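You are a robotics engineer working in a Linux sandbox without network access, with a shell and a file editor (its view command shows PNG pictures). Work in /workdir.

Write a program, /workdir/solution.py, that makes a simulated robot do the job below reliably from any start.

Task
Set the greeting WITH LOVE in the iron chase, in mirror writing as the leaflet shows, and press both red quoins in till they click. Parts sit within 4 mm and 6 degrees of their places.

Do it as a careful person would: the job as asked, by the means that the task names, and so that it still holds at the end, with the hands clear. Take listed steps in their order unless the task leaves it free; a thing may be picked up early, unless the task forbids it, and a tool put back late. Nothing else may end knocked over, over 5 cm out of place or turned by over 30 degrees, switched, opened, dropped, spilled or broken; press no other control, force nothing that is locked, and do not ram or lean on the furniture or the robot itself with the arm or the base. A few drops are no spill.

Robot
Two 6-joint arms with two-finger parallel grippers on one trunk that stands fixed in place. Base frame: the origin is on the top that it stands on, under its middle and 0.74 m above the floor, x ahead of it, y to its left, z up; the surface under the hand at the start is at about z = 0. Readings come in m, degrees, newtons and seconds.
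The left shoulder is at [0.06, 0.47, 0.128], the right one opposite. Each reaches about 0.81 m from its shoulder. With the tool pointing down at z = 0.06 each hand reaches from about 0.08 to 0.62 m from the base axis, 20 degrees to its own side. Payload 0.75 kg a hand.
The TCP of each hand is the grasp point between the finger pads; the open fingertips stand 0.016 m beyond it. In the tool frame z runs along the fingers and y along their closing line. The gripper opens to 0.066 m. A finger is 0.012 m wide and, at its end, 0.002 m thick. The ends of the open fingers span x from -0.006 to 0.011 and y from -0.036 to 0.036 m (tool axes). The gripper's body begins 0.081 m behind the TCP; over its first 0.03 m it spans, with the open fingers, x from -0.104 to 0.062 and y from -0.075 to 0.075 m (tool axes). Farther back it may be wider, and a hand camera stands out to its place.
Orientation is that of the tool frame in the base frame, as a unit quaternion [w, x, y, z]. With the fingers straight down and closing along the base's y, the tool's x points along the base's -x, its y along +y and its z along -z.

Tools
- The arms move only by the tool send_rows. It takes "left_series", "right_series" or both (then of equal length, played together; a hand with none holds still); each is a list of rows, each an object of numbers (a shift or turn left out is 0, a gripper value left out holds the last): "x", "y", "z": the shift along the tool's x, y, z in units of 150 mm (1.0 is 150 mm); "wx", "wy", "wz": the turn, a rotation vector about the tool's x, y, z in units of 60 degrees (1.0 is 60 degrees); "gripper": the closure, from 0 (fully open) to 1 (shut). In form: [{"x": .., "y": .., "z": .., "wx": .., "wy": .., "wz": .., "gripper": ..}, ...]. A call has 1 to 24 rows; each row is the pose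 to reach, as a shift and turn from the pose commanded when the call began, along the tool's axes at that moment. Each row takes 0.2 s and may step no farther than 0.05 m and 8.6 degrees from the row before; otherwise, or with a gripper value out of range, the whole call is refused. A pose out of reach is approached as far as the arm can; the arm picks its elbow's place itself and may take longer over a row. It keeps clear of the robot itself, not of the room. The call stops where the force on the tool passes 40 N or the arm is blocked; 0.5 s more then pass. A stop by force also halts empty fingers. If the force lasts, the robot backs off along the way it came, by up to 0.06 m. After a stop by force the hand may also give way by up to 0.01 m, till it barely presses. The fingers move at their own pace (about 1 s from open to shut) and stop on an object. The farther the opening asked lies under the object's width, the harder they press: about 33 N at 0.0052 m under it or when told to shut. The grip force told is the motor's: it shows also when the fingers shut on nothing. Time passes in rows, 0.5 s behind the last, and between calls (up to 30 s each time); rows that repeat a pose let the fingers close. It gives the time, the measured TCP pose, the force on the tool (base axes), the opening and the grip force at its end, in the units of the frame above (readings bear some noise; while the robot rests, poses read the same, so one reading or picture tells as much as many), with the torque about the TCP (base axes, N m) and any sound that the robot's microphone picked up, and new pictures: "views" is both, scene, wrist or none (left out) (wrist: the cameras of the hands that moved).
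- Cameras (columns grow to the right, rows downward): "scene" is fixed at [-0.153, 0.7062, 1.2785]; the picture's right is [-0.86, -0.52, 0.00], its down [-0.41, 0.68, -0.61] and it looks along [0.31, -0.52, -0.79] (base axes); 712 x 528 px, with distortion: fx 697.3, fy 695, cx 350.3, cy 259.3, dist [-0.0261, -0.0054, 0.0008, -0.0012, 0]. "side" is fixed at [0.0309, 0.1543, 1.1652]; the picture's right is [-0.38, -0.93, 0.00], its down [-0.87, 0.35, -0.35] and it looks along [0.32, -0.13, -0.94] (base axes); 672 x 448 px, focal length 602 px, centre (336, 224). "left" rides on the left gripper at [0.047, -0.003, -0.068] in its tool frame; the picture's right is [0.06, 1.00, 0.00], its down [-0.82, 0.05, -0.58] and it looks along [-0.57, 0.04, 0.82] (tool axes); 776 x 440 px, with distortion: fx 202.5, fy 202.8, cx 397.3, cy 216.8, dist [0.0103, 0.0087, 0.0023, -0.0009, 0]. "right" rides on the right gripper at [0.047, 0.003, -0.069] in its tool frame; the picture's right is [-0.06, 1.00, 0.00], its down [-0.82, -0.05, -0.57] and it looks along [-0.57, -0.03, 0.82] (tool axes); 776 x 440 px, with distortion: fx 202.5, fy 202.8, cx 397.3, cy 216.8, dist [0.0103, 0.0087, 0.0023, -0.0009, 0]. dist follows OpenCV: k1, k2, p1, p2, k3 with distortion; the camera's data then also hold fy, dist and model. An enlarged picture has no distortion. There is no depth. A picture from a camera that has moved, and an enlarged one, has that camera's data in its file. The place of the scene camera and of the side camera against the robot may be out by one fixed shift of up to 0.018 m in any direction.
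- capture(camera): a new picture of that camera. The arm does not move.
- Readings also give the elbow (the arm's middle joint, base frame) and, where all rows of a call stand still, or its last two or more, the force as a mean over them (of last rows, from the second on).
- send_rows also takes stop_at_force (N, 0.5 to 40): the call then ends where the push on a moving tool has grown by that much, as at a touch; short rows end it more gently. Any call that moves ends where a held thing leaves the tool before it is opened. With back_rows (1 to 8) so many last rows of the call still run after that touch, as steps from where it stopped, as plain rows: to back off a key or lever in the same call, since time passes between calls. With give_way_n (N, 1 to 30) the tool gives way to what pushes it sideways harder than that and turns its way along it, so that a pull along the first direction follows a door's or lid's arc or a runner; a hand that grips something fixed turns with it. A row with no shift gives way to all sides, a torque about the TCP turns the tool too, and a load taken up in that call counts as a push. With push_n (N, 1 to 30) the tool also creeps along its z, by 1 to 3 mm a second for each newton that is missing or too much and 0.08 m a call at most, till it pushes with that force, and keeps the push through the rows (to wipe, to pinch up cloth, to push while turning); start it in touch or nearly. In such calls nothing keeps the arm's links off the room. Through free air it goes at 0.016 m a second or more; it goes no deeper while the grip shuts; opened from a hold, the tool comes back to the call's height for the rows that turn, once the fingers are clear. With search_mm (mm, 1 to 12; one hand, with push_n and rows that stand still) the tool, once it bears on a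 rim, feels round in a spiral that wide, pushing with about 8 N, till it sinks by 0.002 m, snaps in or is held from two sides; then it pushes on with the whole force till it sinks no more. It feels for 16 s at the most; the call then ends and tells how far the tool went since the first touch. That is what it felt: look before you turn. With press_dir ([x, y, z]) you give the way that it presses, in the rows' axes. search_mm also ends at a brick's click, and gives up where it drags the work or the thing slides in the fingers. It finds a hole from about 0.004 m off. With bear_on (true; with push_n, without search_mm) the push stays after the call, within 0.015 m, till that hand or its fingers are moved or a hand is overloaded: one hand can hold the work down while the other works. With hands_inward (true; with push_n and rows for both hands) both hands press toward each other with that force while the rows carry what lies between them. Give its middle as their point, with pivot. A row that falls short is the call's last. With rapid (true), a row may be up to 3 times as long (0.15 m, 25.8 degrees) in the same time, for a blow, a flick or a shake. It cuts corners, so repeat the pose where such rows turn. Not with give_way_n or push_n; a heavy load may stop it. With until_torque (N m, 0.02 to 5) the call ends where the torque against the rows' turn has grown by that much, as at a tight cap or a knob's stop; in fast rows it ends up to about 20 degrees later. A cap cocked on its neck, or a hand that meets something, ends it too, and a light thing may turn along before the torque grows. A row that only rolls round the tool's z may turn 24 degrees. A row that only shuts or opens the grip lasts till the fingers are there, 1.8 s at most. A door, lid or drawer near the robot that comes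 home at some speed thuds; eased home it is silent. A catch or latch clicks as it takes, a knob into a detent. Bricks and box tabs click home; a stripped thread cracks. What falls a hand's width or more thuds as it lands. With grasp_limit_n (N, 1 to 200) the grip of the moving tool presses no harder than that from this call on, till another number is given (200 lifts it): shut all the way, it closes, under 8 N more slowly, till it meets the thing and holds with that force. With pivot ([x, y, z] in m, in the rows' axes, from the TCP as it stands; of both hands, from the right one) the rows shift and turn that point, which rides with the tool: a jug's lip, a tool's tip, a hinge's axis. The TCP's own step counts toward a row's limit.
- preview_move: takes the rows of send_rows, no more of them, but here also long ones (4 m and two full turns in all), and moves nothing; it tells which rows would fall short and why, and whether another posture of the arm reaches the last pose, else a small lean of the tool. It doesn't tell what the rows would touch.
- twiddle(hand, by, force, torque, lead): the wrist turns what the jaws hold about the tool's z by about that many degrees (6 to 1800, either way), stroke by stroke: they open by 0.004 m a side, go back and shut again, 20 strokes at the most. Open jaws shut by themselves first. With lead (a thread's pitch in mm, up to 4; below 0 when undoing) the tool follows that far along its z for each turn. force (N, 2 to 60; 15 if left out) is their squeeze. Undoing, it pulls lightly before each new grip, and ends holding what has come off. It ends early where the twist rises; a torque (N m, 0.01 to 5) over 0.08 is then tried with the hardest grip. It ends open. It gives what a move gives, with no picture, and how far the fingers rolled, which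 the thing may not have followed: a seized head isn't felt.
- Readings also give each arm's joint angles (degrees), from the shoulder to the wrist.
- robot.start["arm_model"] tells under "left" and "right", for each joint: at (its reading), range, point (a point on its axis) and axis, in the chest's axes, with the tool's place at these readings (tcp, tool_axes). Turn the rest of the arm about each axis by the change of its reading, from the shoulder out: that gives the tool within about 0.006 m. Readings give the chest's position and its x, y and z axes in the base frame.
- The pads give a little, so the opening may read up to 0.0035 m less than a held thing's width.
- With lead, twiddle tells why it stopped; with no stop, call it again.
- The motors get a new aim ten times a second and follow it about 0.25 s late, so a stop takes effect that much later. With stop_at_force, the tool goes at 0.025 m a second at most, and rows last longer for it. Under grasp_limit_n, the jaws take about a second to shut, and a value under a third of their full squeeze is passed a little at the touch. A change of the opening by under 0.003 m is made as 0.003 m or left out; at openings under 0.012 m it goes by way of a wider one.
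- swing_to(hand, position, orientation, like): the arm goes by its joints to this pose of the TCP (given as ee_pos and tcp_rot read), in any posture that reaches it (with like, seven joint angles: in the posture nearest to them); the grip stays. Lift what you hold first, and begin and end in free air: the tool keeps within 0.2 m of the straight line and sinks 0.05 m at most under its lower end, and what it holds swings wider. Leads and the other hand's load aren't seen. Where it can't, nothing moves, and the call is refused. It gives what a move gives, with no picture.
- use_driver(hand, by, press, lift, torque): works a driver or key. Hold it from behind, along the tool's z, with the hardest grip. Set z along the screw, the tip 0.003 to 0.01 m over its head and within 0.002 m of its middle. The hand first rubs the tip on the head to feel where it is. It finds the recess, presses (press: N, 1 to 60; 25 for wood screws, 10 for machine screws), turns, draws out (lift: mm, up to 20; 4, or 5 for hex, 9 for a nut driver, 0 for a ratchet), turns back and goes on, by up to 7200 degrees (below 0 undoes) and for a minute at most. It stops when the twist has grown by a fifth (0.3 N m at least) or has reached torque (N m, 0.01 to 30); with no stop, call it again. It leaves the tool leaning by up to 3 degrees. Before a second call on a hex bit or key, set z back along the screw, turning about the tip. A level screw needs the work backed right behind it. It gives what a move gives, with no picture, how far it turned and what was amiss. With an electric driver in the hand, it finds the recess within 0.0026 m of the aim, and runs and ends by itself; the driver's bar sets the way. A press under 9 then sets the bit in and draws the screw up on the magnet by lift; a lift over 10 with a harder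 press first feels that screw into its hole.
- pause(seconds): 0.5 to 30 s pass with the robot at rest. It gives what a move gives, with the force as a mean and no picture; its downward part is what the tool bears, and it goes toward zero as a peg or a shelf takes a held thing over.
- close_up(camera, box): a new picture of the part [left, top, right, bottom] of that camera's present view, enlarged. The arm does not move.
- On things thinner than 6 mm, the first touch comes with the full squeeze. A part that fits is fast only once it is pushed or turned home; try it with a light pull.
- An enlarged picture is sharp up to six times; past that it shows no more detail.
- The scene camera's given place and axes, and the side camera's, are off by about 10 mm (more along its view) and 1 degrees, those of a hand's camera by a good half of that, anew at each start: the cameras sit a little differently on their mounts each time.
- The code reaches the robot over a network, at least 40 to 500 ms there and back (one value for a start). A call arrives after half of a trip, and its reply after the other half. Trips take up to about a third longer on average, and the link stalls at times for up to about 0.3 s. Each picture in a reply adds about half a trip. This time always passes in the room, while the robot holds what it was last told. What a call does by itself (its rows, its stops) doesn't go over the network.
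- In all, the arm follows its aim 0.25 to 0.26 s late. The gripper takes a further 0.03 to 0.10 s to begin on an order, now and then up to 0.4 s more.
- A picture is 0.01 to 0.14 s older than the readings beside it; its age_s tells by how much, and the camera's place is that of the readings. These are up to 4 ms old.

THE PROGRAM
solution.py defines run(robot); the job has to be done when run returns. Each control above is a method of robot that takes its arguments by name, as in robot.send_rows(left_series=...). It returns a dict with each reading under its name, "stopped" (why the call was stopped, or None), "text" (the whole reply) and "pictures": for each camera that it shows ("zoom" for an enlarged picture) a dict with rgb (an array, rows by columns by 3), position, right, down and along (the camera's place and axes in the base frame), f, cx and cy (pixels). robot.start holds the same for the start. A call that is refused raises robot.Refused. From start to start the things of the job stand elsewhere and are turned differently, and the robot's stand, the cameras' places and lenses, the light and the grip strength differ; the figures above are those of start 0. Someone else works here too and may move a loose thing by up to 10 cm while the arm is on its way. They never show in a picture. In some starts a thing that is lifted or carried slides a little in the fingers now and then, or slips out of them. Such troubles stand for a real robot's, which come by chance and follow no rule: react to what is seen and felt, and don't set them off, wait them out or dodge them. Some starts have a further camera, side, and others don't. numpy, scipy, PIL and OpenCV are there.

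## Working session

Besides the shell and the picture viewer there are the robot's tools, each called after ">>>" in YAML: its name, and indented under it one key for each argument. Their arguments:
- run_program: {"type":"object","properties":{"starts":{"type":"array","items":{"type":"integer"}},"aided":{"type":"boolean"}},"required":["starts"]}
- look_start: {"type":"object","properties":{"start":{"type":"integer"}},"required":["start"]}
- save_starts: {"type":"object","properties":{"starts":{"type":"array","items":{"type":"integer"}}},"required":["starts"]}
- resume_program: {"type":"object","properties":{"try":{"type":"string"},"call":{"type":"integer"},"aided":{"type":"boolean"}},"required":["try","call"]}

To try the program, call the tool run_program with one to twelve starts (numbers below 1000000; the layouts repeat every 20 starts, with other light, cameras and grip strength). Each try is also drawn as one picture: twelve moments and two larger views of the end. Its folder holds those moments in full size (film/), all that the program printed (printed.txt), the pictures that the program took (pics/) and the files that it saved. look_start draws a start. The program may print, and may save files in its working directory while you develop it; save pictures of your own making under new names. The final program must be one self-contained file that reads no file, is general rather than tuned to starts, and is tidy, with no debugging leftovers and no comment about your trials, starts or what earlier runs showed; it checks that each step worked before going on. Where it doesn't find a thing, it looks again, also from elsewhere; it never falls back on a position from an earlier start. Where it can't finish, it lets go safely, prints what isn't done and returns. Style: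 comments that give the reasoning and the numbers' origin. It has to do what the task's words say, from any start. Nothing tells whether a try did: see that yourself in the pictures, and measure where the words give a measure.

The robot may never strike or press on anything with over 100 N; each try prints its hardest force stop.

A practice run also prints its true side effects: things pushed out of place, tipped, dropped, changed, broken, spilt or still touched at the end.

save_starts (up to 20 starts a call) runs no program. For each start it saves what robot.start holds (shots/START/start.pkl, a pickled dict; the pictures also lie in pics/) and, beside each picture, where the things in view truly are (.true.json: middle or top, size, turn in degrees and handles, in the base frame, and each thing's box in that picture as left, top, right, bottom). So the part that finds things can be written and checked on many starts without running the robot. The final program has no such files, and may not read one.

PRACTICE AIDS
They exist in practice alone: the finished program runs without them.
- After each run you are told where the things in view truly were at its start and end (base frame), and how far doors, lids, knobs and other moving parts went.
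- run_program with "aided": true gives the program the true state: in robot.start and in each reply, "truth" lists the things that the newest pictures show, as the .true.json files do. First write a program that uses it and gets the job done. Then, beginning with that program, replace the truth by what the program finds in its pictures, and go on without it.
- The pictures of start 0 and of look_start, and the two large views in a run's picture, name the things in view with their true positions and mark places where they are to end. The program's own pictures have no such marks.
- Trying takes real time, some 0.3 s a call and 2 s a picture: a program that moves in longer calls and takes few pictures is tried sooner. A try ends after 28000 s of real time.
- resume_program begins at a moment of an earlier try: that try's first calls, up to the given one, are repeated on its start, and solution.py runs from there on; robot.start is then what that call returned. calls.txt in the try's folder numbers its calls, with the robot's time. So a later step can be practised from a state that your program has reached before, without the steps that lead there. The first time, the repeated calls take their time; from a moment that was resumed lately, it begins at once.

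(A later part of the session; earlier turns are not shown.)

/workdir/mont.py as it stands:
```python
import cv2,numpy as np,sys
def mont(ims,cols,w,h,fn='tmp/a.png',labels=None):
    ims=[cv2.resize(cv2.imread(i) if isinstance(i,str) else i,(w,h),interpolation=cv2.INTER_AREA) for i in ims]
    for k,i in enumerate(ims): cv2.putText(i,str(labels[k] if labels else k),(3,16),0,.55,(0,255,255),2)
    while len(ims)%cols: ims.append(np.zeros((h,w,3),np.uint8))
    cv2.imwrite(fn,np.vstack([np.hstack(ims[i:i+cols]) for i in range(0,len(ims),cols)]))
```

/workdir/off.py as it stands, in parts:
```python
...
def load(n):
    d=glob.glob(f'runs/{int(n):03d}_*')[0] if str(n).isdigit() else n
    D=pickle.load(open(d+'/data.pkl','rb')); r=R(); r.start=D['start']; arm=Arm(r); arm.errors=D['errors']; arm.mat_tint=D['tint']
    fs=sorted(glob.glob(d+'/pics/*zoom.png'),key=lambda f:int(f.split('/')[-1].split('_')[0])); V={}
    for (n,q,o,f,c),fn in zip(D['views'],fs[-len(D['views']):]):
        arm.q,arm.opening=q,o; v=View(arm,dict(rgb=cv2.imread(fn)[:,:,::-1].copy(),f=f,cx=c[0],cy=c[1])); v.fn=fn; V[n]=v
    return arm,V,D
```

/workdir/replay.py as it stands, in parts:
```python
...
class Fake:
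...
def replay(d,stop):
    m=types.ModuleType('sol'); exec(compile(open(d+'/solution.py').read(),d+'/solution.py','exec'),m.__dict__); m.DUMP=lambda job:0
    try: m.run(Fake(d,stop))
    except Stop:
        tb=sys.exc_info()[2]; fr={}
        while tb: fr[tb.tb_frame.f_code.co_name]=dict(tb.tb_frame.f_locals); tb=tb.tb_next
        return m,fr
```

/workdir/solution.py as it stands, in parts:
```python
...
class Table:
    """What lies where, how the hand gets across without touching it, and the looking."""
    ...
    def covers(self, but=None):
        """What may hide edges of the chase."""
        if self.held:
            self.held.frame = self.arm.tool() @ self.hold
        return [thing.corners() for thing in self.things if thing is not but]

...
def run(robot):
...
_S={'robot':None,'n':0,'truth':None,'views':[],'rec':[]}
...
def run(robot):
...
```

>>> run_program:
  starts: [37,43,45,46,48,52]
  aided: true

```text
start 37: the program ran to its end; ended at 1066 s after 917 calls; force stops 0; side effects: none; picture: runs/031_start37/film.png
truly, at the start (base frame, m): iron chase middle [0.27, -0.219, 0.017], turned 55.0 degrees; wooden spacing bar middle [0.477, -0.21, 0.023], turned -90.0 degrees; letter o block middle [0.371, 0.066, 0.021], turned 18.0 degrees; letter t block middle [0.426, -0.174, 0.021], turned -13.0 degrees; heart block middle [0.436, 0.041, 0.021], turned -70.0 degrees; letter w block middle [0.528, -0.178, 0.021], turned 171.0 degrees; letter e block middle [0.184, -0.024, 0.019], turned 64.0 degrees; letter v block middle [0.174, -0.388, 0.017], turned 120.0 degrees; letter h block middle [0.301, -0.45, 0.021], turned 81.0 degrees; letter l block middle [0.277, -0.392, 0.021], turned -159.0 degrees; hexagon block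 middle [0.429, -0.295, 0.021], turned 61.0 degrees; letter i block middle [0.223, -0.407, 0.021], turned -178.0 degrees; red spring quoin middle [0.439, -0.37, 0.019], turned 58.0 degrees; red spring quoin middle [0.413, -0.426, 0.019], turned -47.0 degrees; letter f block middle [0.336, -0.37, 0.021], turned -88.0 degrees; brown spacer strip middle [0.455, 0.387, 0.021], turned -90.0 degrees
truly, at the end (base frame, m): iron chase middle [0.27, -0.219, 0.017], turned 55.0 degrees; wooden spacing bar middle [0.27, -0.218, 0.022], turned -125.0 degrees; letter o block middle [0.303, -0.223, 0.028], turned 55.0 degrees; letter t block middle [0.255, -0.188, 0.028], turned 55.0 degrees; heart block middle [0.335, -0.176, 0.028], turned 55.0 degrees; letter w block middle [0.284, -0.147, 0.028], turned 55.0 degrees; letter e block middle [0.266, -0.276, 0.028], turned 55.0 degrees; letter v block middle [0.283, -0.251, 0.028], turned 55.0 degrees; letter h block middle [0.238, -0.213, 0.028], turned -125.0 degrees; letter l block middle [0.32, -0.198, 0.028], turned 55.0 degrees; hexagon block middle [0.22, -0.24, 0.028], turned 55.0 degrees; letter i block middle [0.268, -0.17, 0.028], turned -125.0 degrees; red spring quoin middle [0.203, -0.264, 0.026], turned 55.0 degrees; red spring quoin middle [0.251, -0.298, 0.026], turned -124.0 degrees; letter f block middle [0.336, -0.37, 0.021], turned -88.0 degrees; green project board middle [0.372, -0.21, 0.009], turned -90.0 degrees
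Trying again: the chase is no longer where it was
Trying again: that grip is out of reach
Trying again: it is no longer as it was seen
Trying again: the arm stopped: stopped in row 5 (right hand): the held thing left the tool; the commanded pose is now the measured one
Trying again: it is no longer as it was seen
DONE 917 troubles 5 []

start 43: the program ran to its end; ended at 1474 s after 1000 calls; force stops 3, the hardest at 46 N; side effects: none; picture: runs/031_start43/film.png
truly, at the start (base frame, m): iron chase middle [0.327, -0.21, 0.017], turned -89.0 degrees; wooden spacing bar middle [0.462, -0.208, 0.023], turned -89.0 degrees; letter o block middle [0.453, 0.066, 0.021], turned 85.0 degrees; letter t block middle [0.407, -0.363, 0.021], turned -49.0 degrees; heart block middle [0.157, -0.101, 0.017], turned -49.0 degrees; letter w block middle [0.185, -0.014, 0.021], turned 13.0 degrees; letter e block middle [0.477, 0.012, 0.021], turned 155.0 degrees; letter v block middle [0.201, -0.175, 0.021], turned -160.0 degrees; letter h block middle [0.306, -0.486, 0.021], turned 47.0 degrees; letter l block middle [0.234, -0.275, 0.021], turned 151.0 degrees; hexagon block middle [0.506, -0.218, 0.021], turned 4.0 degrees; letter i block middle [0.195, -0.404, 0.021], turned 20.0 degrees; red spring quoin middle [0.268, -0.351, 0.019], turned -103.0 degrees; red spring quoin middle [0.473, -0.481, 0.019], turned -133.0 degrees; letter k block middle [0.243, 0.023, 0.021], turned -84.0 degrees; letter n block middle [0.467, -0.048, 0.021], turned -94.0 degrees
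truly, at the end (base frame, m): iron chase middle [0.328, -0.211, 0.017], turned -89.0 degrees; wooden spacing bar middle [0.328, -0.211, 0.022], turned -89.0 degrees; letter o block middle [0.299, -0.227, 0.028], turned 91.0 degrees; letter t block middle [0.357, -0.227, 0.028], turned -89.0 degrees; heart block middle [0.3, -0.283, 0.028], turned -89.0 degrees; letter w block middle [0.359, -0.277, 0.028], turned -89.0 degrees; letter e block middle [0.297, -0.163, 0.028], turned -89.0 degrees; letter v block middle [0.298, -0.193, 0.028], turned -89.0 degrees; letter h block middle [0.357, -0.197, 0.028], turned -89.0 degrees; letter l block middle [0.301, -0.257, 0.032], turned -179.0 degrees; hexagon block middle [0.356, -0.164, 0.028], turned 91.0 degrees; letter i block middle [0.358, -0.249, 0.028], turned 91.0 degrees; red spring quoin middle [0.356, -0.134, 0.026], turned -89.0 degrees; red spring quoin middle [0.298, -0.138, 0.026], turned -89.0 degrees; green project board middle [0.358, -0.21, 0.009], turned -89.0 degrees; letter f block middle [0.325, -0.371, 0.021], turned -87.0 degrees
Trying again: the arm stopped: stopped in row 10 (right hand): the force on the tool passed its limit at 46 N (the readings are from after the stop); the commanded pose is now the measured one
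Trying again: the arm stopped: stopped in row 8 (right hand): the force on the tool passed its limit at 46 N (the readings are from after the stop); the commanded pose is now the measured one
Trying again: it does not go in
Trying again: the arm stopped: stopped in row 12 (right hand): the force on the tool passed its limit at 42 N (the readings are from after the stop); the commanded pose is now the measured one
DONE 1000 troubles 4 ['the L of the lower row is not seen in its place', 'the quoin of the upper row is not seen in its place']

start 45: the program ran to its end; ended at 2339 s after 1589 calls; force stops 0; side effects: none; picture: runs/031_start45/film.png
truly, at the start (base frame, m): iron chase middle [0.35, -0.217, 0.017], turned -90.0 degrees; wooden spacing bar middle [0.485, -0.217, 0.023], turned -90.0 degrees; letter o block middle [0.231, -0.072, 0.021], turned 79.0 degrees; letter t block middle [0.41, -0.004, 0.021], turned -47.0 degrees; heart block middle [0.292, 0.081, 0.017], turned 80.0 degrees; letter w block middle [0.164, -0.231, 0.012], turned 94.0 degrees; letter e block middle [0.491, -0.003, 0.021], turned 142.0 degrees; letter v block middle [0.178, -0.34, 0.016], turned 127.0 degrees; letter h block middle [0.441, -0.333, 0.021], turned 2.0 degrees; letter l block middle [0.27, -0.383, 0.021], turned -46.0 degrees; hexagon block middle [0.234, -0.161, 0.021], turned -49.0 degrees; letter i block middle [0.44, -0.221, 0.021], turned -169.0 degrees; red spring quoin middle [0.185, -0.409, 0.014], turned -54.0 degrees; red spring quoin middle [0.499, -0.417, 0.019], turned 138.0 degrees; brown spacer strip middle [0.455, 0.387, 0.021], turned -90.0 degrees; letter f block middle [0.344, -0.377, 0.021], turned -88.0 degrees
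truly, at the end (base frame, m): iron chase middle [0.35, -0.218, 0.017], turned -90.0 degrees; wooden spacing bar middle [0.35, -0.218, 0.022], turned -90.0 degrees; letter o block middle [0.32, -0.233, 0.028], turned 90.0 degrees; letter t block middle [0.379, -0.234, 0.028], turned -90.0 degrees; heart block middle [0.32, -0.29, 0.028], turned -90.0 degrees; letter w block middle [0.379, -0.285, 0.028], turned -90.0 degrees; letter e block middle [0.32, -0.168, 0.028], turned -90.0 degrees; letter v block middle [0.32, -0.198, 0.028], turned -90.0 degrees; letter h block middle [0.379, -0.204, 0.028], turned -90.0 degrees; letter l block middle [0.32, -0.263, 0.028], turned -90.0 degrees; hexagon block middle [0.379, -0.172, 0.028], turned 90.0 degrees; letter i block middle [0.379, -0.257, 0.028], turned -90.0 degrees; red spring quoin middle [0.379, -0.142, 0.026], turned -91.0 degrees; red spring quoin middle [0.321, -0.142, 0.026], turned 89.0 degrees; green project board middle [0.38, -0.217, 0.009], turned -90.0 degrees; letter f block middle [0.344, -0.377, 0.021], turned -88.0 degrees
Trying again: that grip is out of reach
Trying again: the chase is no longer where it was
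Trying again: it is no longer as it was seen
Trying again: the arm stopped: out of reach
Trying again: it is no longer as it was seen
Trying again: it is no longer as it was seen
Trying again: it is no longer as it was seen
DONE 1589 troubles 7 []

start 46: the program ran to its end; ended at 1531 s after 929 calls; force stops 0; side effects: none; picture: runs/031_start46/film.png
truly, at the start (base frame, m): iron chase middle [0.35, -0.317, 0.017], turned -90.0 degrees; wooden spacing bar middle [0.485, -0.317, 0.023], turned -90.0 degrees; letter o block middle [0.134, -0.219, 0.012], turned -77.0 degrees; letter t block middle [0.312, -0.024, 0.018], turned -58.0 degrees; heart block middle [0.177, -0.106, 0.012], turned -163.0 degrees; letter w block middle [0.359, -0.123, 0.021], turned 131.0 degrees; letter e block middle [0.524, -0.08, 0.021], turned 17.0 degrees; letter v block middle [0.418, -0.502, 0.021], turned 100.0 degrees; letter h block middle [0.189, -0.597, 0.017], turned -74.0 degrees; letter l block middle [0.239, -0.348, 0.021], turned -8.0 degrees; hexagon block middle [0.232, -0.271, 0.021], turned -106.0 degrees; letter i block middle [0.268, -0.524, 0.021], turned 120.0 degrees; red spring quoin middle [0.22, -0.398, 0.019], turned -179.0 degrees; red spring quoin middle [0.536, -0.589, 0.019], turned 25.0 degrees; teal front cover middle [0.428, 0.482, 0.024], turned -90.0 degrees; blue album page middle [0.341, 0.482, 0.023], turned -90.0 degrees
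truly, at the end (base frame, m): iron chase middle [0.35, -0.317, 0.017], turned -90.0 degrees; wooden spacing bar middle [0.35, -0.318, 0.022], turned -90.0 degrees; letter o block middle [0.321, -0.332, 0.028], turned -90.0 degrees; letter t block middle [0.379, -0.334, 0.028], turned -90.0 degrees; heart block middle [0.32, -0.389, 0.028], turned -90.0 degrees; letter w block middle [0.38, -0.384, 0.028], turned -90.0 degrees; letter e block middle [0.321, -0.268, 0.028], turned -90.0 degrees; letter v block middle [0.321, -0.298, 0.028], turned -90.0 degrees; letter h block middle [0.379, -0.304, 0.028], turned 90.0 degrees; letter l block middle [0.321, -0.362, 0.028], turned -90.0 degrees; hexagon block middle [0.379, -0.271, 0.028], turned 90.0 degrees; letter i block middle [0.379, -0.356, 0.028], turned -90.0 degrees; red spring quoin middle [0.321, -0.242, 0.026], turned -91.0 degrees; red spring quoin middle [0.379, -0.242, 0.026], turned 91.0 degrees; teal front cover middle [0.428, 0.482, 0.024], turned -90.0 degrees; blue album page middle [0.341, 0.482, 0.023], turned -90.0 degrees
Trying again: the chase is no longer where it was
Trying again: it is no longer as it was seen
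Trying again: the arm stopped: stopped in row 5 (right hand): the held thing left the tool; the commanded pose is now the measured one
Trying again: the arm stopped: stopped in row 12 (right hand): the held thing left the tool; the commanded pose is now the measured one
DONE 929 troubles 4 []

start 48: the program ran to its end; ended at 1782 s after 1298 calls; force stops 0; side effects: none; picture: runs/031_start48/film.png
truly, at the start (base frame, m): iron chase middle [0.35, -0.217, 0.017], turned -90.0 degrees; wooden spacing bar middle [0.485, -0.217, 0.023], turned -90.0 degrees; letter o block middle [0.237, -0.173, 0.021], turned 173.0 degrees; letter t block middle [0.256, -0.096, 0.021], turned 93.0 degrees; heart block middle [0.44, -0.178, 0.021], turned -178.0 degrees; letter w block middle [0.433, -0.036, 0.021], turned 134.0 degrees; letter e block middle [0.508, 0.007, 0.021], turned -18.0 degrees; letter v block middle [0.472, -0.4, 0.021], turned 18.0 degrees; letter h block middle [0.236, -0.347, 0.021], turned 99.0 degrees; letter l block middle [0.13, -0.288, 0.012], turned 80.0 degrees; hexagon block middle [0.416, -0.47, 0.021], turned 118.0 degrees; letter i block middle [0.257, -0.498, 0.021], turned 68.0 degrees; red spring quoin middle [0.442, -0.31, 0.019], turned 146.0 degrees; red spring quoin middle [0.528, -0.268, 0.019], turned -86.0 degrees; brown spacer strip middle [0.455, 0.387, 0.021], turned -90.0 degrees; teal back cover middle [0.35, 0.387, 0.037], turned -90.0 degrees
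truly, at the end (base frame, m): iron chase middle [0.35, -0.218, 0.017], turned -90.0 degrees; wooden spacing bar middle [0.35, -0.218, 0.022], turned -90.0 degrees; letter o block middle [0.32, -0.233, 0.028], turned -90.0 degrees; letter t block middle [0.379, -0.234, 0.028], turned -90.0 degrees; heart block middle [0.32, -0.29, 0.028], turned -90.0 degrees; letter w block middle [0.379, -0.285, 0.028], turned -90.0 degrees; letter e block middle [0.32, -0.168, 0.028], turned -90.0 degrees; letter v block middle [0.32, -0.198, 0.028], turned -90.0 degrees; letter h block middle [0.379, -0.204, 0.028], turned 90.0 degrees; letter l block middle [0.32, -0.263, 0.028], turned -90.0 degrees; hexagon block middle [0.379, -0.172, 0.028], turned 90.0 degrees; letter i block middle [0.379, -0.257, 0.028], turned 90.0 degrees; red spring quoin middle [0.321, -0.142, 0.026], turned 90.0 degrees; red spring quoin middle [0.379, -0.142, 0.026], turned -88.0 degrees; brown spacer strip middle [0.455, 0.387, 0.021], turned -90.0 degrees; teal back cover middle [0.35, 0.387, 0.037], turned -90.0 degrees
Trying again: the chase is no longer where it was
Trying again: it is no longer as it was seen
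DONE 1298 troubles 2 []

start 52: the program ran to its end; ended at 1579 s after 1076 calls; force stops 0; side effects: none; picture: runs/031_start52/film.png
truly, at the start (base frame, m): iron chase middle [0.35, -0.217, 0.017], turned -90.0 degrees; wooden spacing bar middle [0.485, -0.217, 0.023], turned -90.0 degrees; letter o block middle [0.248, -0.053, 0.021], turned 61.0 degrees; letter t block middle [0.181, -0.311, 0.012], turned 13.0 degrees; heart block middle [0.357, -0.004, 0.021], turned 107.0 degrees; letter w block middle [0.225, -0.115, 0.021], turned 111.0 degrees; letter e block middle [0.416, 0.065, 0.021], turned 168.0 degrees; letter v block middle [0.535, -0.214, 0.021], turned 20.0 degrees; letter h block middle [0.208, -0.234, 0.021], turned -146.0 degrees; letter l block middle [0.236, -0.477, 0.021], turned 57.0 degrees; hexagon block middle [0.482, -0.43, 0.021], turned -155.0 degrees; letter i block middle [0.381, -0.499, 0.021], turned -51.0 degrees; red spring quoin middle [0.46, -0.499, 0.019], turned 90.0 degrees; red spring quoin middle [0.226, -0.415, 0.019], turned -11.0 degrees; brown spacer strip middle [0.455, 0.387, 0.021], turned -90.0 degrees; teal back cover middle [0.35, 0.387, 0.037], turned -90.0 degrees
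truly, at the end (base frame, m): iron chase middle [0.35, -0.218, 0.017], turned -90.0 degrees; wooden spacing bar middle [0.35, -0.218, 0.022], turned 90.0 degrees; letter o block middle [0.32, -0.233, 0.028], turned 90.0 degrees; letter t block middle [0.379, -0.234, 0.028], turned -90.0 degrees; heart block middle [0.32, -0.29, 0.028], turned -90.0 degrees; letter w block middle [0.379, -0.285, 0.028], turned -90.0 degrees; letter e block middle [0.32, -0.168, 0.028], turned -90.0 degrees; letter v block middle [0.32, -0.198, 0.028], turned -90.0 degrees; letter h block middle [0.379, -0.204, 0.028], turned -90.0 degrees; letter l block middle [0.32, -0.263, 0.028], turned -90.0 degrees; hexagon block middle [0.379, -0.172, 0.028], turned 90.0 degrees; letter i block middle [0.379, -0.257, 0.028], turned 90.0 degrees; red spring quoin middle [0.379, -0.142, 0.026], turned 91.0 degrees; red spring quoin middle [0.321, -0.142, 0.026], turned 89.0 degrees; green project board middle [0.38, -0.217, 0.009], turned -90.0 degrees; brown spacer strip middle [0.455, 0.387, 0.021], turned -90.0 degrees
Trying again: the chase is no longer where it was
Trying again: that grip is out of reach
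DONE 1076 troubles 2 []
```

```bash
cd /workdir; grep -v preview runs/031_start43/log.txt | awk '/displacing/{f=1} f' | cut -c1-190 | head -150
```

```text
[734] DROP displacing L
[738] take L [0. 1. 0.] 0 [ 0.  0. 14.] 48.0 0.96 [ 0.68 -1.22  0.28  0.92 -3.2   0.91]
[739]    truth in chase [ 44.49 -29.78  19.  ] yaw 0.0 tilt 0 mine [ 44.88 -30.7   19.39] 0 4 chase [0.328, -0.211, 0.017] -89.0
[745] down [-0.09 -0.65  0.34] [-1.9, 0.6, -1.4]
[746] gripped 32.9 34.0 [ 0.33  0.29  0.21  0.19  0.02 -0.03]
[758] seated W 0.99 [-0.73  0.46  0.62 -0.82 -0.42 -0.07]
[758] seated I 0.98 [-0.75  0.31  0.39 -0.31 -0.77  0.24]
[758] seated T 0.98 [-0.84  0.38  0.41 -0.93  0.27  0.23]
[758] seated H 0.98 [-0.82  0.2   0.73 -1.    1.44  0.3 ]
[758] seated hexagon 0.94 [-0.61 -0.24  1.85 -0.15 -0.5   0.27]
[758] seated heart 0.0 [-0.09  0.12 -0.3   0.87  0.51 -0.21]
[758] seated L 0.22 [ 0.26 -0.62 -0.05  0.46  0.51  0.92]
[758] seated O 0.91 [-1.75  0.26  1.06 -0.31 -0.34  0.29]
[758] seated V 0.98 [-1.75  0.12  1.12  0.79 -0.16  0.2 ]
[758] seated E 0.97 [-1.63  0.58  1.62 -0.19  0.74  0.2 ]
[762] seated heart 0.99 [-0.11 -0.2   1.75  1.18 -0.36 -0.16]
[762] seated L 0.71 [ 0.69 -1.62  0.1   0.89  0.8   0.73]
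[766] seated L 0.63 [ 1.88 -0.44  0.41 -0.53  1.56  0.11]
[770] seated L 0.74 [ 2.37 -1.68  0.73  0.72  2.31  1.57]
[774] inspect quoin [ 269.18 -349.8    18.58] True 0.98 0
[778] take quoin [0. 1. 0.] 0 [ 0.   0.  14.5] 47.0 0.98 [-0.48 -0.54 -0.19  0.05  0.17 -0.13]
[779]    truth in chase [138.93 -62.43  10.  ] yaw -14.0 tilt 0 mine [139.13 -63.08  11.05] 166 0 chase [0.328, -0.211, 0.017] -89.0
[788] down [0.68 0.13 0.75] [-2.5, -1.7, -0.5]
[789] gripped 32.2 33.0 [ 1.04 -0.29  0.55  0.1  -0.01  0.  ]
[795] chase [-4.17 -0.09  0.68 -0.03 -0.02  0.08]
[796] held 0.75 [-0.11 -0.23 -0.57  0.04 -0.1  -0.21]
[796]    truth in chase [-77.5   29.36  54.  ] yaw 0.0 tilt 10 mine [-70.47  29.81  53.91] 0 10 chase [0.328, -0.211, 0.017] -89.0
[803] in [ 3.09 -0.15  0.53 -0.29 -0.59 -0.12] [-2.4, -4.0, 2.5]
[808] seated quoin 0.74 [ 3.54 -0.34  1.58 -0.18 -0.97  0.87]
[808]    truth in chase [-76.52  28.34  18.  ] yaw 1.0 tilt 0 mine [-69.8   29.2   18.08] 1 1 chase [0.328, -0.211, 0.017] -89.0
[813] press 2 [-69.28  29.29  26.69] [0.7, 0.8, -0.5]
[814] press 8 [-69.62  29.64  26.58] [-0.1, 0.5, 4.5]
[815] press 14 [-69.55  29.42  26.49] [1.3, 1.5, 11.5]
[816]    TEXT send_rows  [0.3601, -0.1357, 0.0509] [-0.6, 0.0, 14.3] 0.0 ['heard: snap', 'stops so far: 2, the hardest at 46 N']
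[816] press 20 [-69.62  29.54  25.49] [-0.6, 0.0, 14.3]
[817] press 26 [-69.53  29.53  25.5 ] [-1.6, -2.1, 17.5]
[818] press 32 [-69.55  29.55  25.48] [-0.2, 0.1, 25.3]
[827] inspect quoin [ 475.46 -477.94   17.85] True 0.96 0
[859] take quoin [0. 1. 0.] 0 [ 0.   0.  14.5] 47.0 0.98 [ 0.1  -0.   -0.44  0.03  0.12 -0.13]
[860]    truth in chase [272.49 140.27  10.  ] yaw -44.0 tilt 0 mine [277.04 141.22  10.2 ] 136 0 chase [0.328, -0.211, 0.017] -89.0
[862] down [-0.17  0.31 -0.06] [-1.1, 0.0, -1.9]
[863] gripped 32.2 33.0 [-0.01 -0.63 -0.25 -0.14 -0.13  0.14]
[877] take quoin [0. 1. 0.] 0 [ 0.   0.  14.5] 47.0 0.98 [ 0.29  0.17  0.34 -0.04  0.02 -0.39]
[878]    truth in chase [147.36  76.44  10.  ] yaw -32.0 tilt 0 mine [153.27  77.3   11.1 ] 148 0 chase [0.328, -0.211, 0.017] -89.0
[884] down [0.15 0.71 0.77] [0.9, 1.1, -1.9]
[885] gripped 32.2 33.0 [-0.16 -0.33  0.68  0.12  0.08 -0.09]
[891] chase [ 5.67  0.37  0.23  0.04 -0.19  0.31]
[892] held 0.75 [-0.8  -0.21 -1.2   0.05 -0.38 -0.18]
[892]    truth in chase [-81.6  -33.58  53.  ] yaw -1.0 tilt 10 mine [-80.98 -33.12  53.21] 0 10 chase [0.328, -0.211, 0.017] -89.0
[898] in [-2.61  8.32 18.18  1.52  2.03 -0.69] [-0.9, 0.8, 20.3]
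[902] chase [ 0.09  0.24  0.45  0.02 -0.13 -0.05]
[903] held 0.84 [ 0.85 -0.02  4.91  0.01 -0.08  0.  ]
[903]    truth in chase [-76.55 -30.67  61.  ] yaw 1.0 tilt 13 mine [-76.97 -30.86  55.55] 0 10 chase [0.328, -0.211, 0.017] -89.0
[906] in [-5.1   7.7  17.72  1.55  2.3  -0.35] [0.0, 1.6, 17.7]
[910] chase [-0.08  0.03 -0.04  0.01 -0.1  -0.09]
[911] held 0.71 [-5.59 -0.37  1.68  0.22  0.01  0.35]
[911]    truth in chase [-77.55 -30.65  59.  ] yaw 4.0 tilt 25 mine [-77.88 -30.69  56.29] 0 10 chase [0.328, -0.211, 0.017] -89.0
[914] in [-4.42  8.46 13.61  1.43  1.91 -0.44] [-1.9, -0.5, 11.7]
[915] TROUBLE Trouble('it does not go in')
[935] inspect quoin [315.72 -56.67  18.41] True 0.98 0
[940] take quoin [-0. -1.  0.] 0 [ 0.   0.  14.5] 47.0 0.97 [ 0.43 -0.3  -0.04 -0.03 -0.1  -0.12]
[941]    truth in chase [-153.92    5.69   10.  ] yaw 88.0 tilt 0 mine [-153.2     6.55    9.84] 88 0 chase [0.328, -0.211, 0.017] -89.0
[945] down [-0.13 -0.71  0.26] [3.2, 6.0, 1.1]
[946] gripped 32.2 33.0 [ 0.36 -0.17  0.07  0.07 -0.03  0.05]
[952] chase [ 0.17  0.04  0.32 -0.03 -0.23 -0.03]
[953] held 0.77 [-0.11 -0.21 -1.34  0.06 -0.38 -0.1 ]
[953]    truth in chase [-77.56 -31.65  53.  ] yaw 0.0 tilt 10 mine [-76.95 -31.01  54.2 ] 0 10 chase [0.328, -0.211, 0.017] -89.0
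[956] in [ 0.51  1.16  1.01 -0.2   0.16 -0.22] [-0.7, 2.0, 2.6]
[961] seated quoin 0.96 [ 0.31  1.02  1.73 -0.23  0.32  0.28]
[961]    truth in chase [-73.51 -28.72  18.  ] yaw 0.0 tilt 0 mine [-73.24 -28.59  18.23] 0 0 chase [0.328, -0.211, 0.017] -89.0
[970] press 2 [-72.86 -28.88  26.64] [0.7, 2.1, 0.5]
[971] press 8 [-72.38 -29.13  26.61] [-2.3, -3.4, 2.7]
[972] press 14 [-72.52 -29.04  26.42] [0.5, -0.5, 9.3]
[973] press 20 [-72.1  -29.23  25.52] [2.8, 4.2, 15.5]
[974] press 26 [-72.15 -29.2   25.51] [0.0, 0.4, 18.9]
[975] press 32 [-72.04 -29.22  25.51] [1.4, 0.5, 25.2]
[976] press 36 [-72.03 -29.32  25.55] [1.2, 0.2, 27.5]
[977]    TEXT send_rows stopped in row 12 (right hand): the force on the tool passed its limit [0.3015, -0.141, 0.0508] [-2.2, -3.1, 0.4] 0.0 ['heard: snap', 'stops so far: 3, the hardest at
[977] TROUBLE Trouble('the arm stopped: stopped in row 12 (right hand): the force on the tool passed its limit at 42 N (the readings are from after the stop); the commanded pose is now the m
[988] seated W 0.99 [-0.53  0.64  0.27 -1.04 -0.08 -0.  ]
[988] seated I 0.98 [-0.56  0.37  0.11 -0.46 -0.68  0.32]
[988] seated T 0.98 [-0.61  0.42 -0.01 -0.9   0.31  0.35]
[988] seated H 0.98 [-0.56  0.22  0.55 -1.14  2.01  0.38]
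[988] seated hexagon 0.95 [-0.19 -0.12  1.53 -0.58  0.69  0.46]
[988] seated heart 0.0 [-0.06  0.49  1.71  0.48 -0.51 -0.03]
[988] seated L 0.32 [ 3.28 -3.48  0.11  3.67  2.65  0.64]
[988] seated O 0.98 [ 0.41  0.57  0.72 -0.81  0.92  0.04]
[988] seated V 0.97 [0.44 0.5  0.95 0.07 1.39 0.16]
[988] seated E 0.98 [ 0.46  0.29  1.36 -0.49  2.58  0.09]
[988] seated quoin 0.57 [ 4.14 -0.27  1.41 -0.18 -0.95  0.71]
[988] seated quoin 0.92 [ 0.9   1.    1.69 -0.23  0.36  0.17]
[992] seated heart 0.98 [ 0.24 -0.1   2.38  1.24 -0.1   0.11]
[992] seated L 0.46 [ 4.49 -0.11  0.61 -1.37  4.33 -0.4 ]
[992] seated quoin 0.33 [ 3.93 -0.52  1.49 -0.18 -0.96  0.42]
[996] seated L 0.25 [ 3.27 -2.29  0.53  1.24  3.34  1.53]
[996] seated quoin 0.43 [ 3.59 -0.44  1.89 -0.16 -0.97  0.91]
[1000] seated L 0.2 [ 2.61  0.07  0.61 -1.1   2.48  1.53]
[1000] seated quoin 0.34 [ 3.8  -0.52  1.53 -0.16 -0.96  0.93]
```

```bash
cd /workdir; for s in 37 45 46 48 52; do echo == $s; grep -E "DROP|TROUBLE|heard" runs/031_start$s/log.txt | cut -c1-150; done
```

```text
== 37
[180] DROP chase belief shifted 3
[203] TROUBLE Trouble('the chase is no longer where it was')
[409] TROUBLE Trouble('that grip is out of reach')
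[711] DROP displacing I
[724] TROUBLE Trouble('it is no longer as it was seen')
[748] TROUBLE Trouble('the arm stopped: stopped in row 5 (right hand): the held thing left the tool; the commanded pose is now the measured one')
[798] TROUBLE Trouble('it is no longer as it was seen')
[851]    TEXT send_rows  [0.2076, -0.2626, 0.051] [0.2, 0.6, 9.6] 0.0 ['heard: snap']
[905]    TEXT send_rows  [0.2576, -0.296, 0.0509] [-2.4, -2.0, 18.0] 0.0 ['heard: snap']
== 45
[183] TROUBLE Trouble('that grip is out of reach')
[221] DROP chase belief shifted 4
[243] TROUBLE Trouble('the chase is no longer where it was')
[341] TROUBLE Trouble('it is no longer as it was seen')
[514] TROUBLE Trouble('the arm stopped: out of reach')
[670] DROP displacing W
[743] TROUBLE Trouble('it is no longer as it was seen')
[792] TROUBLE Trouble('it is no longer as it was seen')
[869] TROUBLE Trouble('it is no longer as it was seen')
[1522]    TEXT send_rows  [0.3781, -0.1473, 0.0529] [-2.0, -2.6, 15.3] 0.0 ['heard: snap']
[1576]    TEXT send_rows  [0.319, -0.1483, 0.0533] [0.3, -0.1, 10.2] 0.0 ['heard: snap']
== 46
[179] DROP chase belief shifted 3
[205] TROUBLE Trouble('the chase is no longer where it was')
[549] DROP displacing I
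[562] TROUBLE Trouble('it is no longer as it was seen')
[617] TROUBLE Trouble('the arm stopped: stopped in row 5 (right hand): the held thing left the tool; the commanded pose is now the measured one')
[764]    TEXT send_rows  [0.3831, -0.2508, 0.05] [1.1, -0.4, 15.1] 0.0 ['heard: snap']
[790] TROUBLE Trouble('the arm stopped: stopped in row 12 (right hand): the held thing left the tool; the commanded pose is now the measured one')
[920]    TEXT send_rows  [0.3232, -0.2516, 0.0498] [0.4, -0.2, 13.1] 0.0 ['heard: snap']
== 48
[274] DROP chase belief shifted 6
[307] TROUBLE Trouble('the chase is no longer where it was')
[592] DROP displacing W
[824] TROUBLE Trouble('it is no longer as it was seen')
[1238]    TEXT send_rows  [0.3779, -0.1508, 0.0555] [1.9, 0.3, 14.0] 0.0 ['heard: snap']
[1241]    TEXT send_rows  [0.3778, -0.1517, 0.0554] [-1.6, -3.0, -1.0] 0.0 ['heard: pop']
[1242]    TEXT send_rows  [0.3777, -0.1496, 0.1009] [3.3, 3.5, -1.1] 0.0 ['heard: snap']
[1285]    TEXT send_rows  [0.3191, -0.15, 0.055] [-0.8, 0.1, 14.4] 0.0 ['heard: snap']
== 52
[395] DROP chase belief shifted 9
[420] TROUBLE Trouble('the chase is no longer where it was')
[551] TROUBLE Trouble('that grip is out of reach')
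[648] DROP displacing T
[1013]    TEXT send_rows  [0.3798, -0.1521, 0.0534] [-0.2, -0.6, 14.1] 0.0 ['heard: snap']
[1016]    TEXT send_rows  [0.3797, -0.1522, 0.0533] [1.7, 0.4, -0.8] 0.0 ['heard: pop']
[1017]    TEXT send_rows  [0.3814, -0.1513, 0.1008] [-0.6, -1.1, -2.4] 0.0 ['heard: snap']
[1063]    TEXT send_rows  [0.3222, -0.1511, 0.0531] [3.0, 5.0, 17.7] 0.0 ['heard: snap']
```

```bash
cd /workdir; cat show.py; python3 - <<'E'
from off import *
arm,V,D=load('runs/031_start43')
ks=[758,770,795,891]
mont([V[k].fn for k in ks],2,776,440,labels=ks)
E
grep -v preview runs/031_start43/log.txt | grep -B9 -A1 "passed its limit at 46" | cut -c1-170 | head -40
```

```text
from off import *
arm,V,D=load(sys.argv[1]); K=[n for n in V if int(sys.argv[2])<=n<=int(sys.argv[3])][:16]; print(K)
c=3 if len(K)>4 else 2
mont([V[n].fn for n in K],c,1500//c,850//c,labels=K)
[269]    truth in chase [ 0.75 42.99 57.  ] yaw 15.0 tilt 10 mine [-42.44  30.28  58.32] 2 10 chase [0.327, -0.211, 0.017] -89.0
[275] in [-4.86  4.15 17.4   1.93  0.64  0.3 ] [-3.8, -5.4, 18.2]
[279] chase [ 0.34 -2.61 -1.02  0.03 -0.2  -3.76]
[280] held 0.84 [ 0.66 -0.08  8.   -1.24  0.17 -0.02]
[280]    truth in chase [-6.28 41.12 64.  ] yaw 13.0 tilt 8 mine [-52.38  30.69  59.18] 4 10 chase [0.327, -0.211, 0.017] -89.0
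[283] in [-5.72  4.56 19.79  1.85  0.68 -0.01] [-2.8, -2.4, 26.2]
[287] chase [ 0.85 -2.04 -1.8   0.05 -0.1  -1.69]
[288] held 0.84 [ 0.86 -0.28  6.81 -1.74  0.46 -0.01]
[288]    truth in chase [-3.28 41.06 61.  ] yaw 9.0 tilt 8 mine [-51.93  30.68  60.06] 2 10 chase [0.327, -0.211, 0.017] -89.0
[294]    TEXT send_rows stopped in row 10 (right hand): the force on the tool passed its limit [0.3684, -0.2015, 0.0593] [-1.0, -1.5, -0.6] 0.03 ['stops so far: 1, the ha
[294] TROUBLE Trouble('the arm stopped: stopped in row 10 (right hand): the force on the tool passed its limit at 46 N (the readings are from after the stop); the command
[315] inspect hexagon [ 503.52 -217.08   20.89] True 0.96 0
--
[325] down [ 0.92 -0.04  0.21] [2.8, 2.3, 0.1]
[326] gripped 32.9 34.0 [-0.82  0.42 -0.11 -0.11  0.11  0.2 ]
[332] chase [-0.81 -5.84 -5.48  0.03 -0.2  -2.61]
[333] held 0.9 [-0.19 -0.08  0.41  0.33  1.62  0.12]
[333]    truth in chase [ 1.73 41.98 51.  ] yaw 6.0 tilt 11 mine [-48.84  34.62  62.61] 2 10 chase [0.327, -0.211, 0.017] -89.0
[341] in [-4.49  6.23 21.11  2.06  0.45  0.56] [-2.7, -4.6, 30.4]
[345] chase [ 0.37 -4.71 -5.11  0.06 -0.07 -2.38]
[346] held 0.86 [-0.31  0.02 13.93 -1.57  2.51 -0.34]
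[346]    truth in chase [ 0.58 32.99 54.  ] yaw 3.0 tilt 8 mine [-52.39  29.85  57.25] 2 10 chase [0.327, -0.21, 0.017] -89.0
[353]    TEXT send_rows stopped in row 8 (right hand): the force on the tool passed its limit  [0.362, -0.2008, 0.0598] [-0.9, 0.9, 2.8] 0.03 ['stops so far: 2, the harde
[353] TROUBLE Trouble('the arm stopped: stopped in row 8 (right hand): the force on the tool passed its limit at 46 N (the readings are from after the stop); the commande
[402] seated W 0.99 [-0.59  0.69  0.67 -1.28 -0.33 -0.05]
```

View /workdir/tmp/a.png

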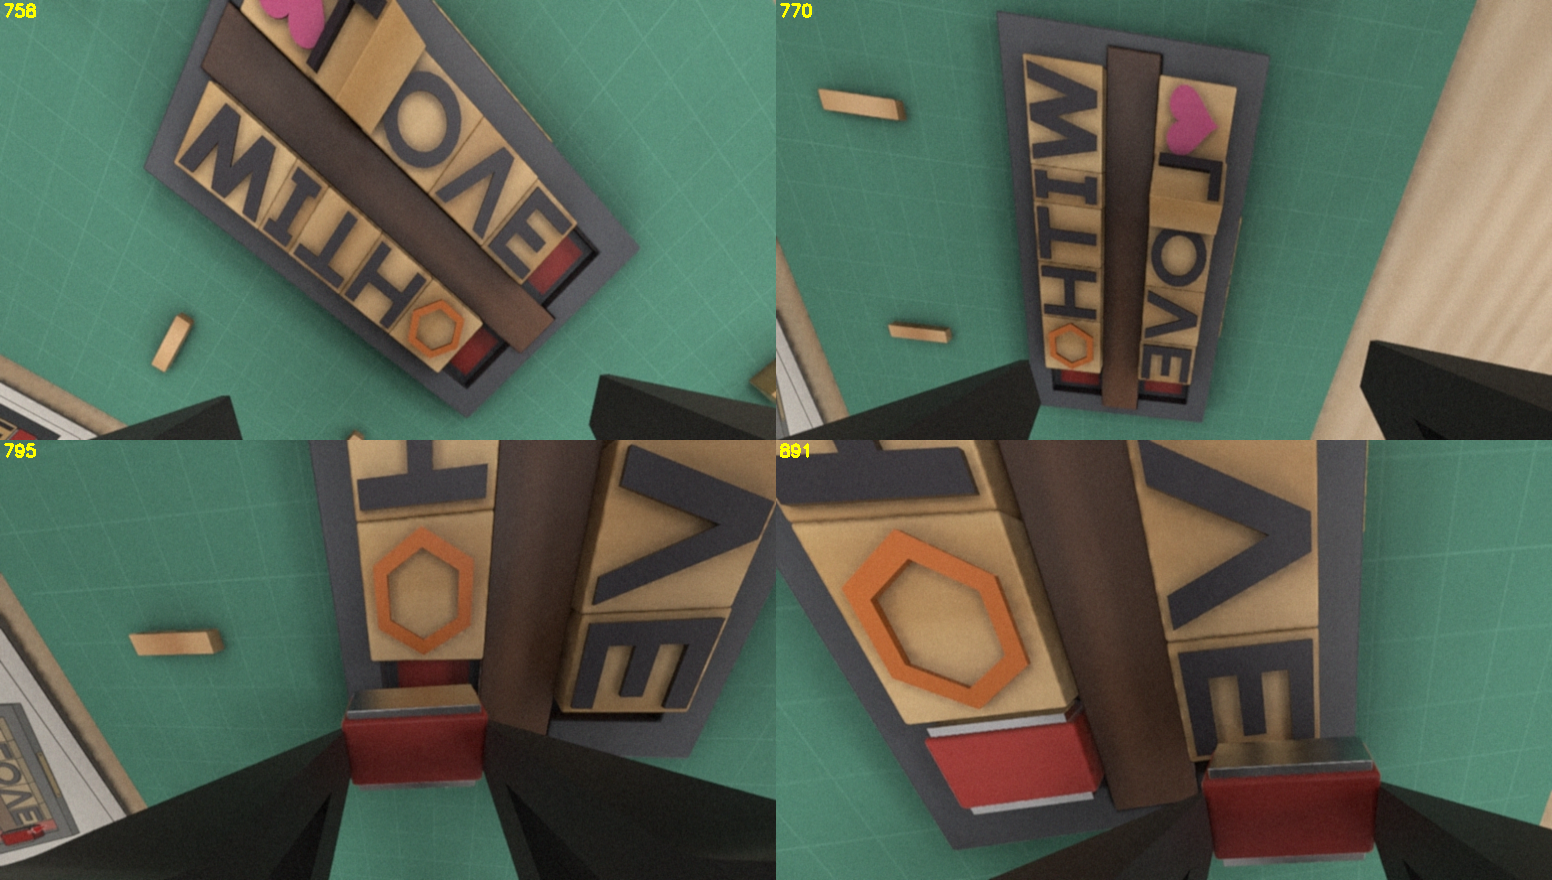

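```bash
cd /workdir; cat > st1.py <<'E'
import glob,re,sys,numpy as np
np.set_printoptions(suppress=True,precision=2,linewidth=170)
num=lambda s:np.array([float(x) for x in re.findall(r'-?\d+\.?\d*',s)])
E=[];S=[]
for d in sorted(sum([glob.glob(f'runs/{int(p):03d}_*') for p in sys.argv[1:]],[])):
    L=open(d+'/log.txt').read().split('\n'); name=None
    for i,l in enumerate(L):
        if '] take ' in l: name=l.split()[2]
        if '] held ' in l and 'truth in chase' in L[i+1]:
            b=re.findall(r'\[([^\]]*)\]',L[i+1]); e=num(b[2])-num(b[1]); ch=[x for x in L[i-3:i] if '] chase [' in x]
            E.append(e)
            if np.abs(e[:2]).max()>2: print(d,b[0],name,e,ch[-1][:60] if ch else '')
        if '] seated ' in l:
            w=l.split(); S.append((w[2],float(w[3]),d,w[0],'slid' in L[i-1] or '] in ' in L[i-1]))
E=np.array(E); ok=np.abs(E).max(1)<10; print(len(E),E[ok].mean(0),E[ok].std(0))
for after in (True,False):
    s=np.array([x[1] for x in S if x[0]!='quoin' and x[4]==after]); print('after insert' if after else 'verify',len(s),np.histogram(s,[-1,.5,.72,.8,.85,.9,1.1])[0])
print([x[:4] for x in S if x[0]!='quoin' and .72<x[1]<.88])
s=np.array([x[1] for x in S if x[0]=='quoin']); print(np.histogram(s,[-1,.3,.45,.6,.8,1.1])[0])
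E
python3 st1.py 24 25 26 28 29 30 31
```

```text
runs/024_start23 1013 quoin [2.07 1.5  5.15] [1012] chase [-0.27 -0.08 -0.19 -0.08 -0.18 -0.16]
runs/024_start23 1024 quoin [2.23 0.54 2.61] [1023] chase [-0.27 -0.36  0.61 -0.03 -0.24 -0.18]
runs/024_start28 433 V [-2.27  0.18  0.19] [432] chase [ 0.22 -0.34  0.59 -0.03 -0.08  0.12]
runs/025_start32 271 hexagon [-2.04  0.19 -0.28] [270] chase [-0.34 -0.28 -0.34  0.03  0.01 -0.19]
runs/025_start32 724 quoin [3.54 0.87 5.21] [723] chase [-0.5   0.42  0.04 -0.09 -0.24 -0.39]
runs/025_start32 735 quoin [4.66 2.01 6.52] [734] chase [ 0.24  0.21  0.62 -0.03 -0.1   0.15]
runs/030_start13 1005 hexagon [-2.05  0.81 -1.12] [1004] chase [ 0.44  0.29  1.19 -0.06 -0.01  0.01]
runs/031_start43 269 hexagon [-43.19 -12.71   1.32] [268] chase [-5.76 -2.18 -1.54 -0.01 -0.09 -2.07]
runs/031_start43 280 hexagon [-46.1  -10.43  -4.82] [279] chase [ 0.34 -2.61 -1.02  0.03 -0.2  -3.76]
runs/031_start43 288 hexagon [-48.65 -10.38  -0.94] [287] chase [ 0.85 -2.04 -1.8   0.05 -0.1  -1.69]
runs/031_start43 333 hexagon [-50.57  -7.36  11.61] [332] chase [-0.81 -5.84 -5.48  0.03 -0.2  -2.61]
runs/031_start43 346 hexagon [-52.97  -3.14   3.25] [345] chase [ 0.37 -4.71 -5.11  0.06 -0.07 -2.38]
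runs/031_start43 796 quoin [ 7.03  0.45 -0.09] [795] chase [-4.17 -0.09  0.68 -0.03 -0.02  0.08]
runs/031_start48 300 heart [ 9.5  40.04  2.2 ] [299] chase [ 1.66  1.95 -1.7  -0.    0.02 -0.62]
runs/031_start52 134 W [2.27 0.71 0.06] [133] chase [ 0.09 -0.73  0.44 -0.14 -0.15  0.01]
326 [-0.09  0.31  0.51] [0.99 0.48 1.15]
after insert 239 [  0   0   0   0   1 238]
verify 945 [ 89   8  10   2   8 828]
[('bar', 0.77, 'runs/024_start21', '[814]'), ('bar', 0.85, 'runs/024_start25', '[680]'), ('bar', 0.77, 'runs/024_start25', '[921]'), ('bar', 0.85, 'runs/024_start30', '[967]'), ('bar', 0.73, 'runs/024_start30', '[1074]'), ('bar', 0.84, 'runs/025_start31', '[620]'), ('bar', 0.85, 'runs/025_start31', '[630]'), ('bar', 0.86, 'runs/025_start31', '[761]'), ('bar', 0.77, 'runs/025_start31', '[972]'), ('bar', 0.77, 'runs/025_start32', '[810]'), ('bar', 0.73, 'runs/025_start34', '[1033]'), ('bar', 0.83, 'runs/025_start38', '[302]'), ('bar', 0.77, 'runs/025_start38', '[724]'), ('bar', 0.87, 'runs/025_start39', '[677]'), ('bar', 0.77, 'runs/025_start39', '[843]'), ('L', 0.74, 'runs/031_start43', '[770]')]
[ 1  3  1 14 80]
```

```bash
cd /workdir; cat > t31.py <<'E'
# replay a run, recording the inputs of every track_chase call
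from replay import *
import numpy as np
d=sys.argv[1]
m=types.ModuleType('sol'); exec(compile(open(d+'/solution.py').read(),d+'/solution.py','exec'),m.__dict__); m.DUMP=lambda job:0
out=[]; tc=m.Table.track_chase
def spy(self,view):
    before=self.chase.copy(); covers=self.covers()
    things=[(t.shape.name,t.frame.copy(),t.slot.place.copy() if t.slot else None,t is self.held) for t in self.things]
    ok=tc(self,view); out.append(dict(n=m._S['n'],before=before,after=self.chase.copy(),ok=ok,covers=covers,things=things)); return ok
m.Table.track_chase=spy
try: m.run(Fake(d,10**6))
except BaseException as e: print(repr(e))
pickle.dump(out,open('tmp/track_'+d.split('/')[-1]+'.pkl','wb')); print(len(out))
E
(OMP_NUM_THREADS=1 python3 t31.py runs/031_start43 > tmp/o1.txt 2>&1; OMP_NUM_THREADS=1 python3 t31.py runs/031_start37 >> tmp/o1.txt 2>&1) & (OMP_NUM_THREADS=1 python3 t31.py runs/031_start48 > tmp/o2.txt 2>&1;  OMP_NUM_THREADS=1 python3 t31.py runs/031_start46 >> tmp/o2.txt 2>&1); wait; tail -n 3 tmp/o1.txt tmp/o2.txt | cut -c1-200
```

```text
==> tmp/o1.txt <==
Trying again: it is no longer as it was seen
DONE 917 troubles 5 []
40

==> tmp/o2.txt <==
Trying again: the arm stopped: stopped in row 12 (right hand): the held thing left the tool; the commanded pose is now the measured one
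DONE 929 troubles 4 []
38
```

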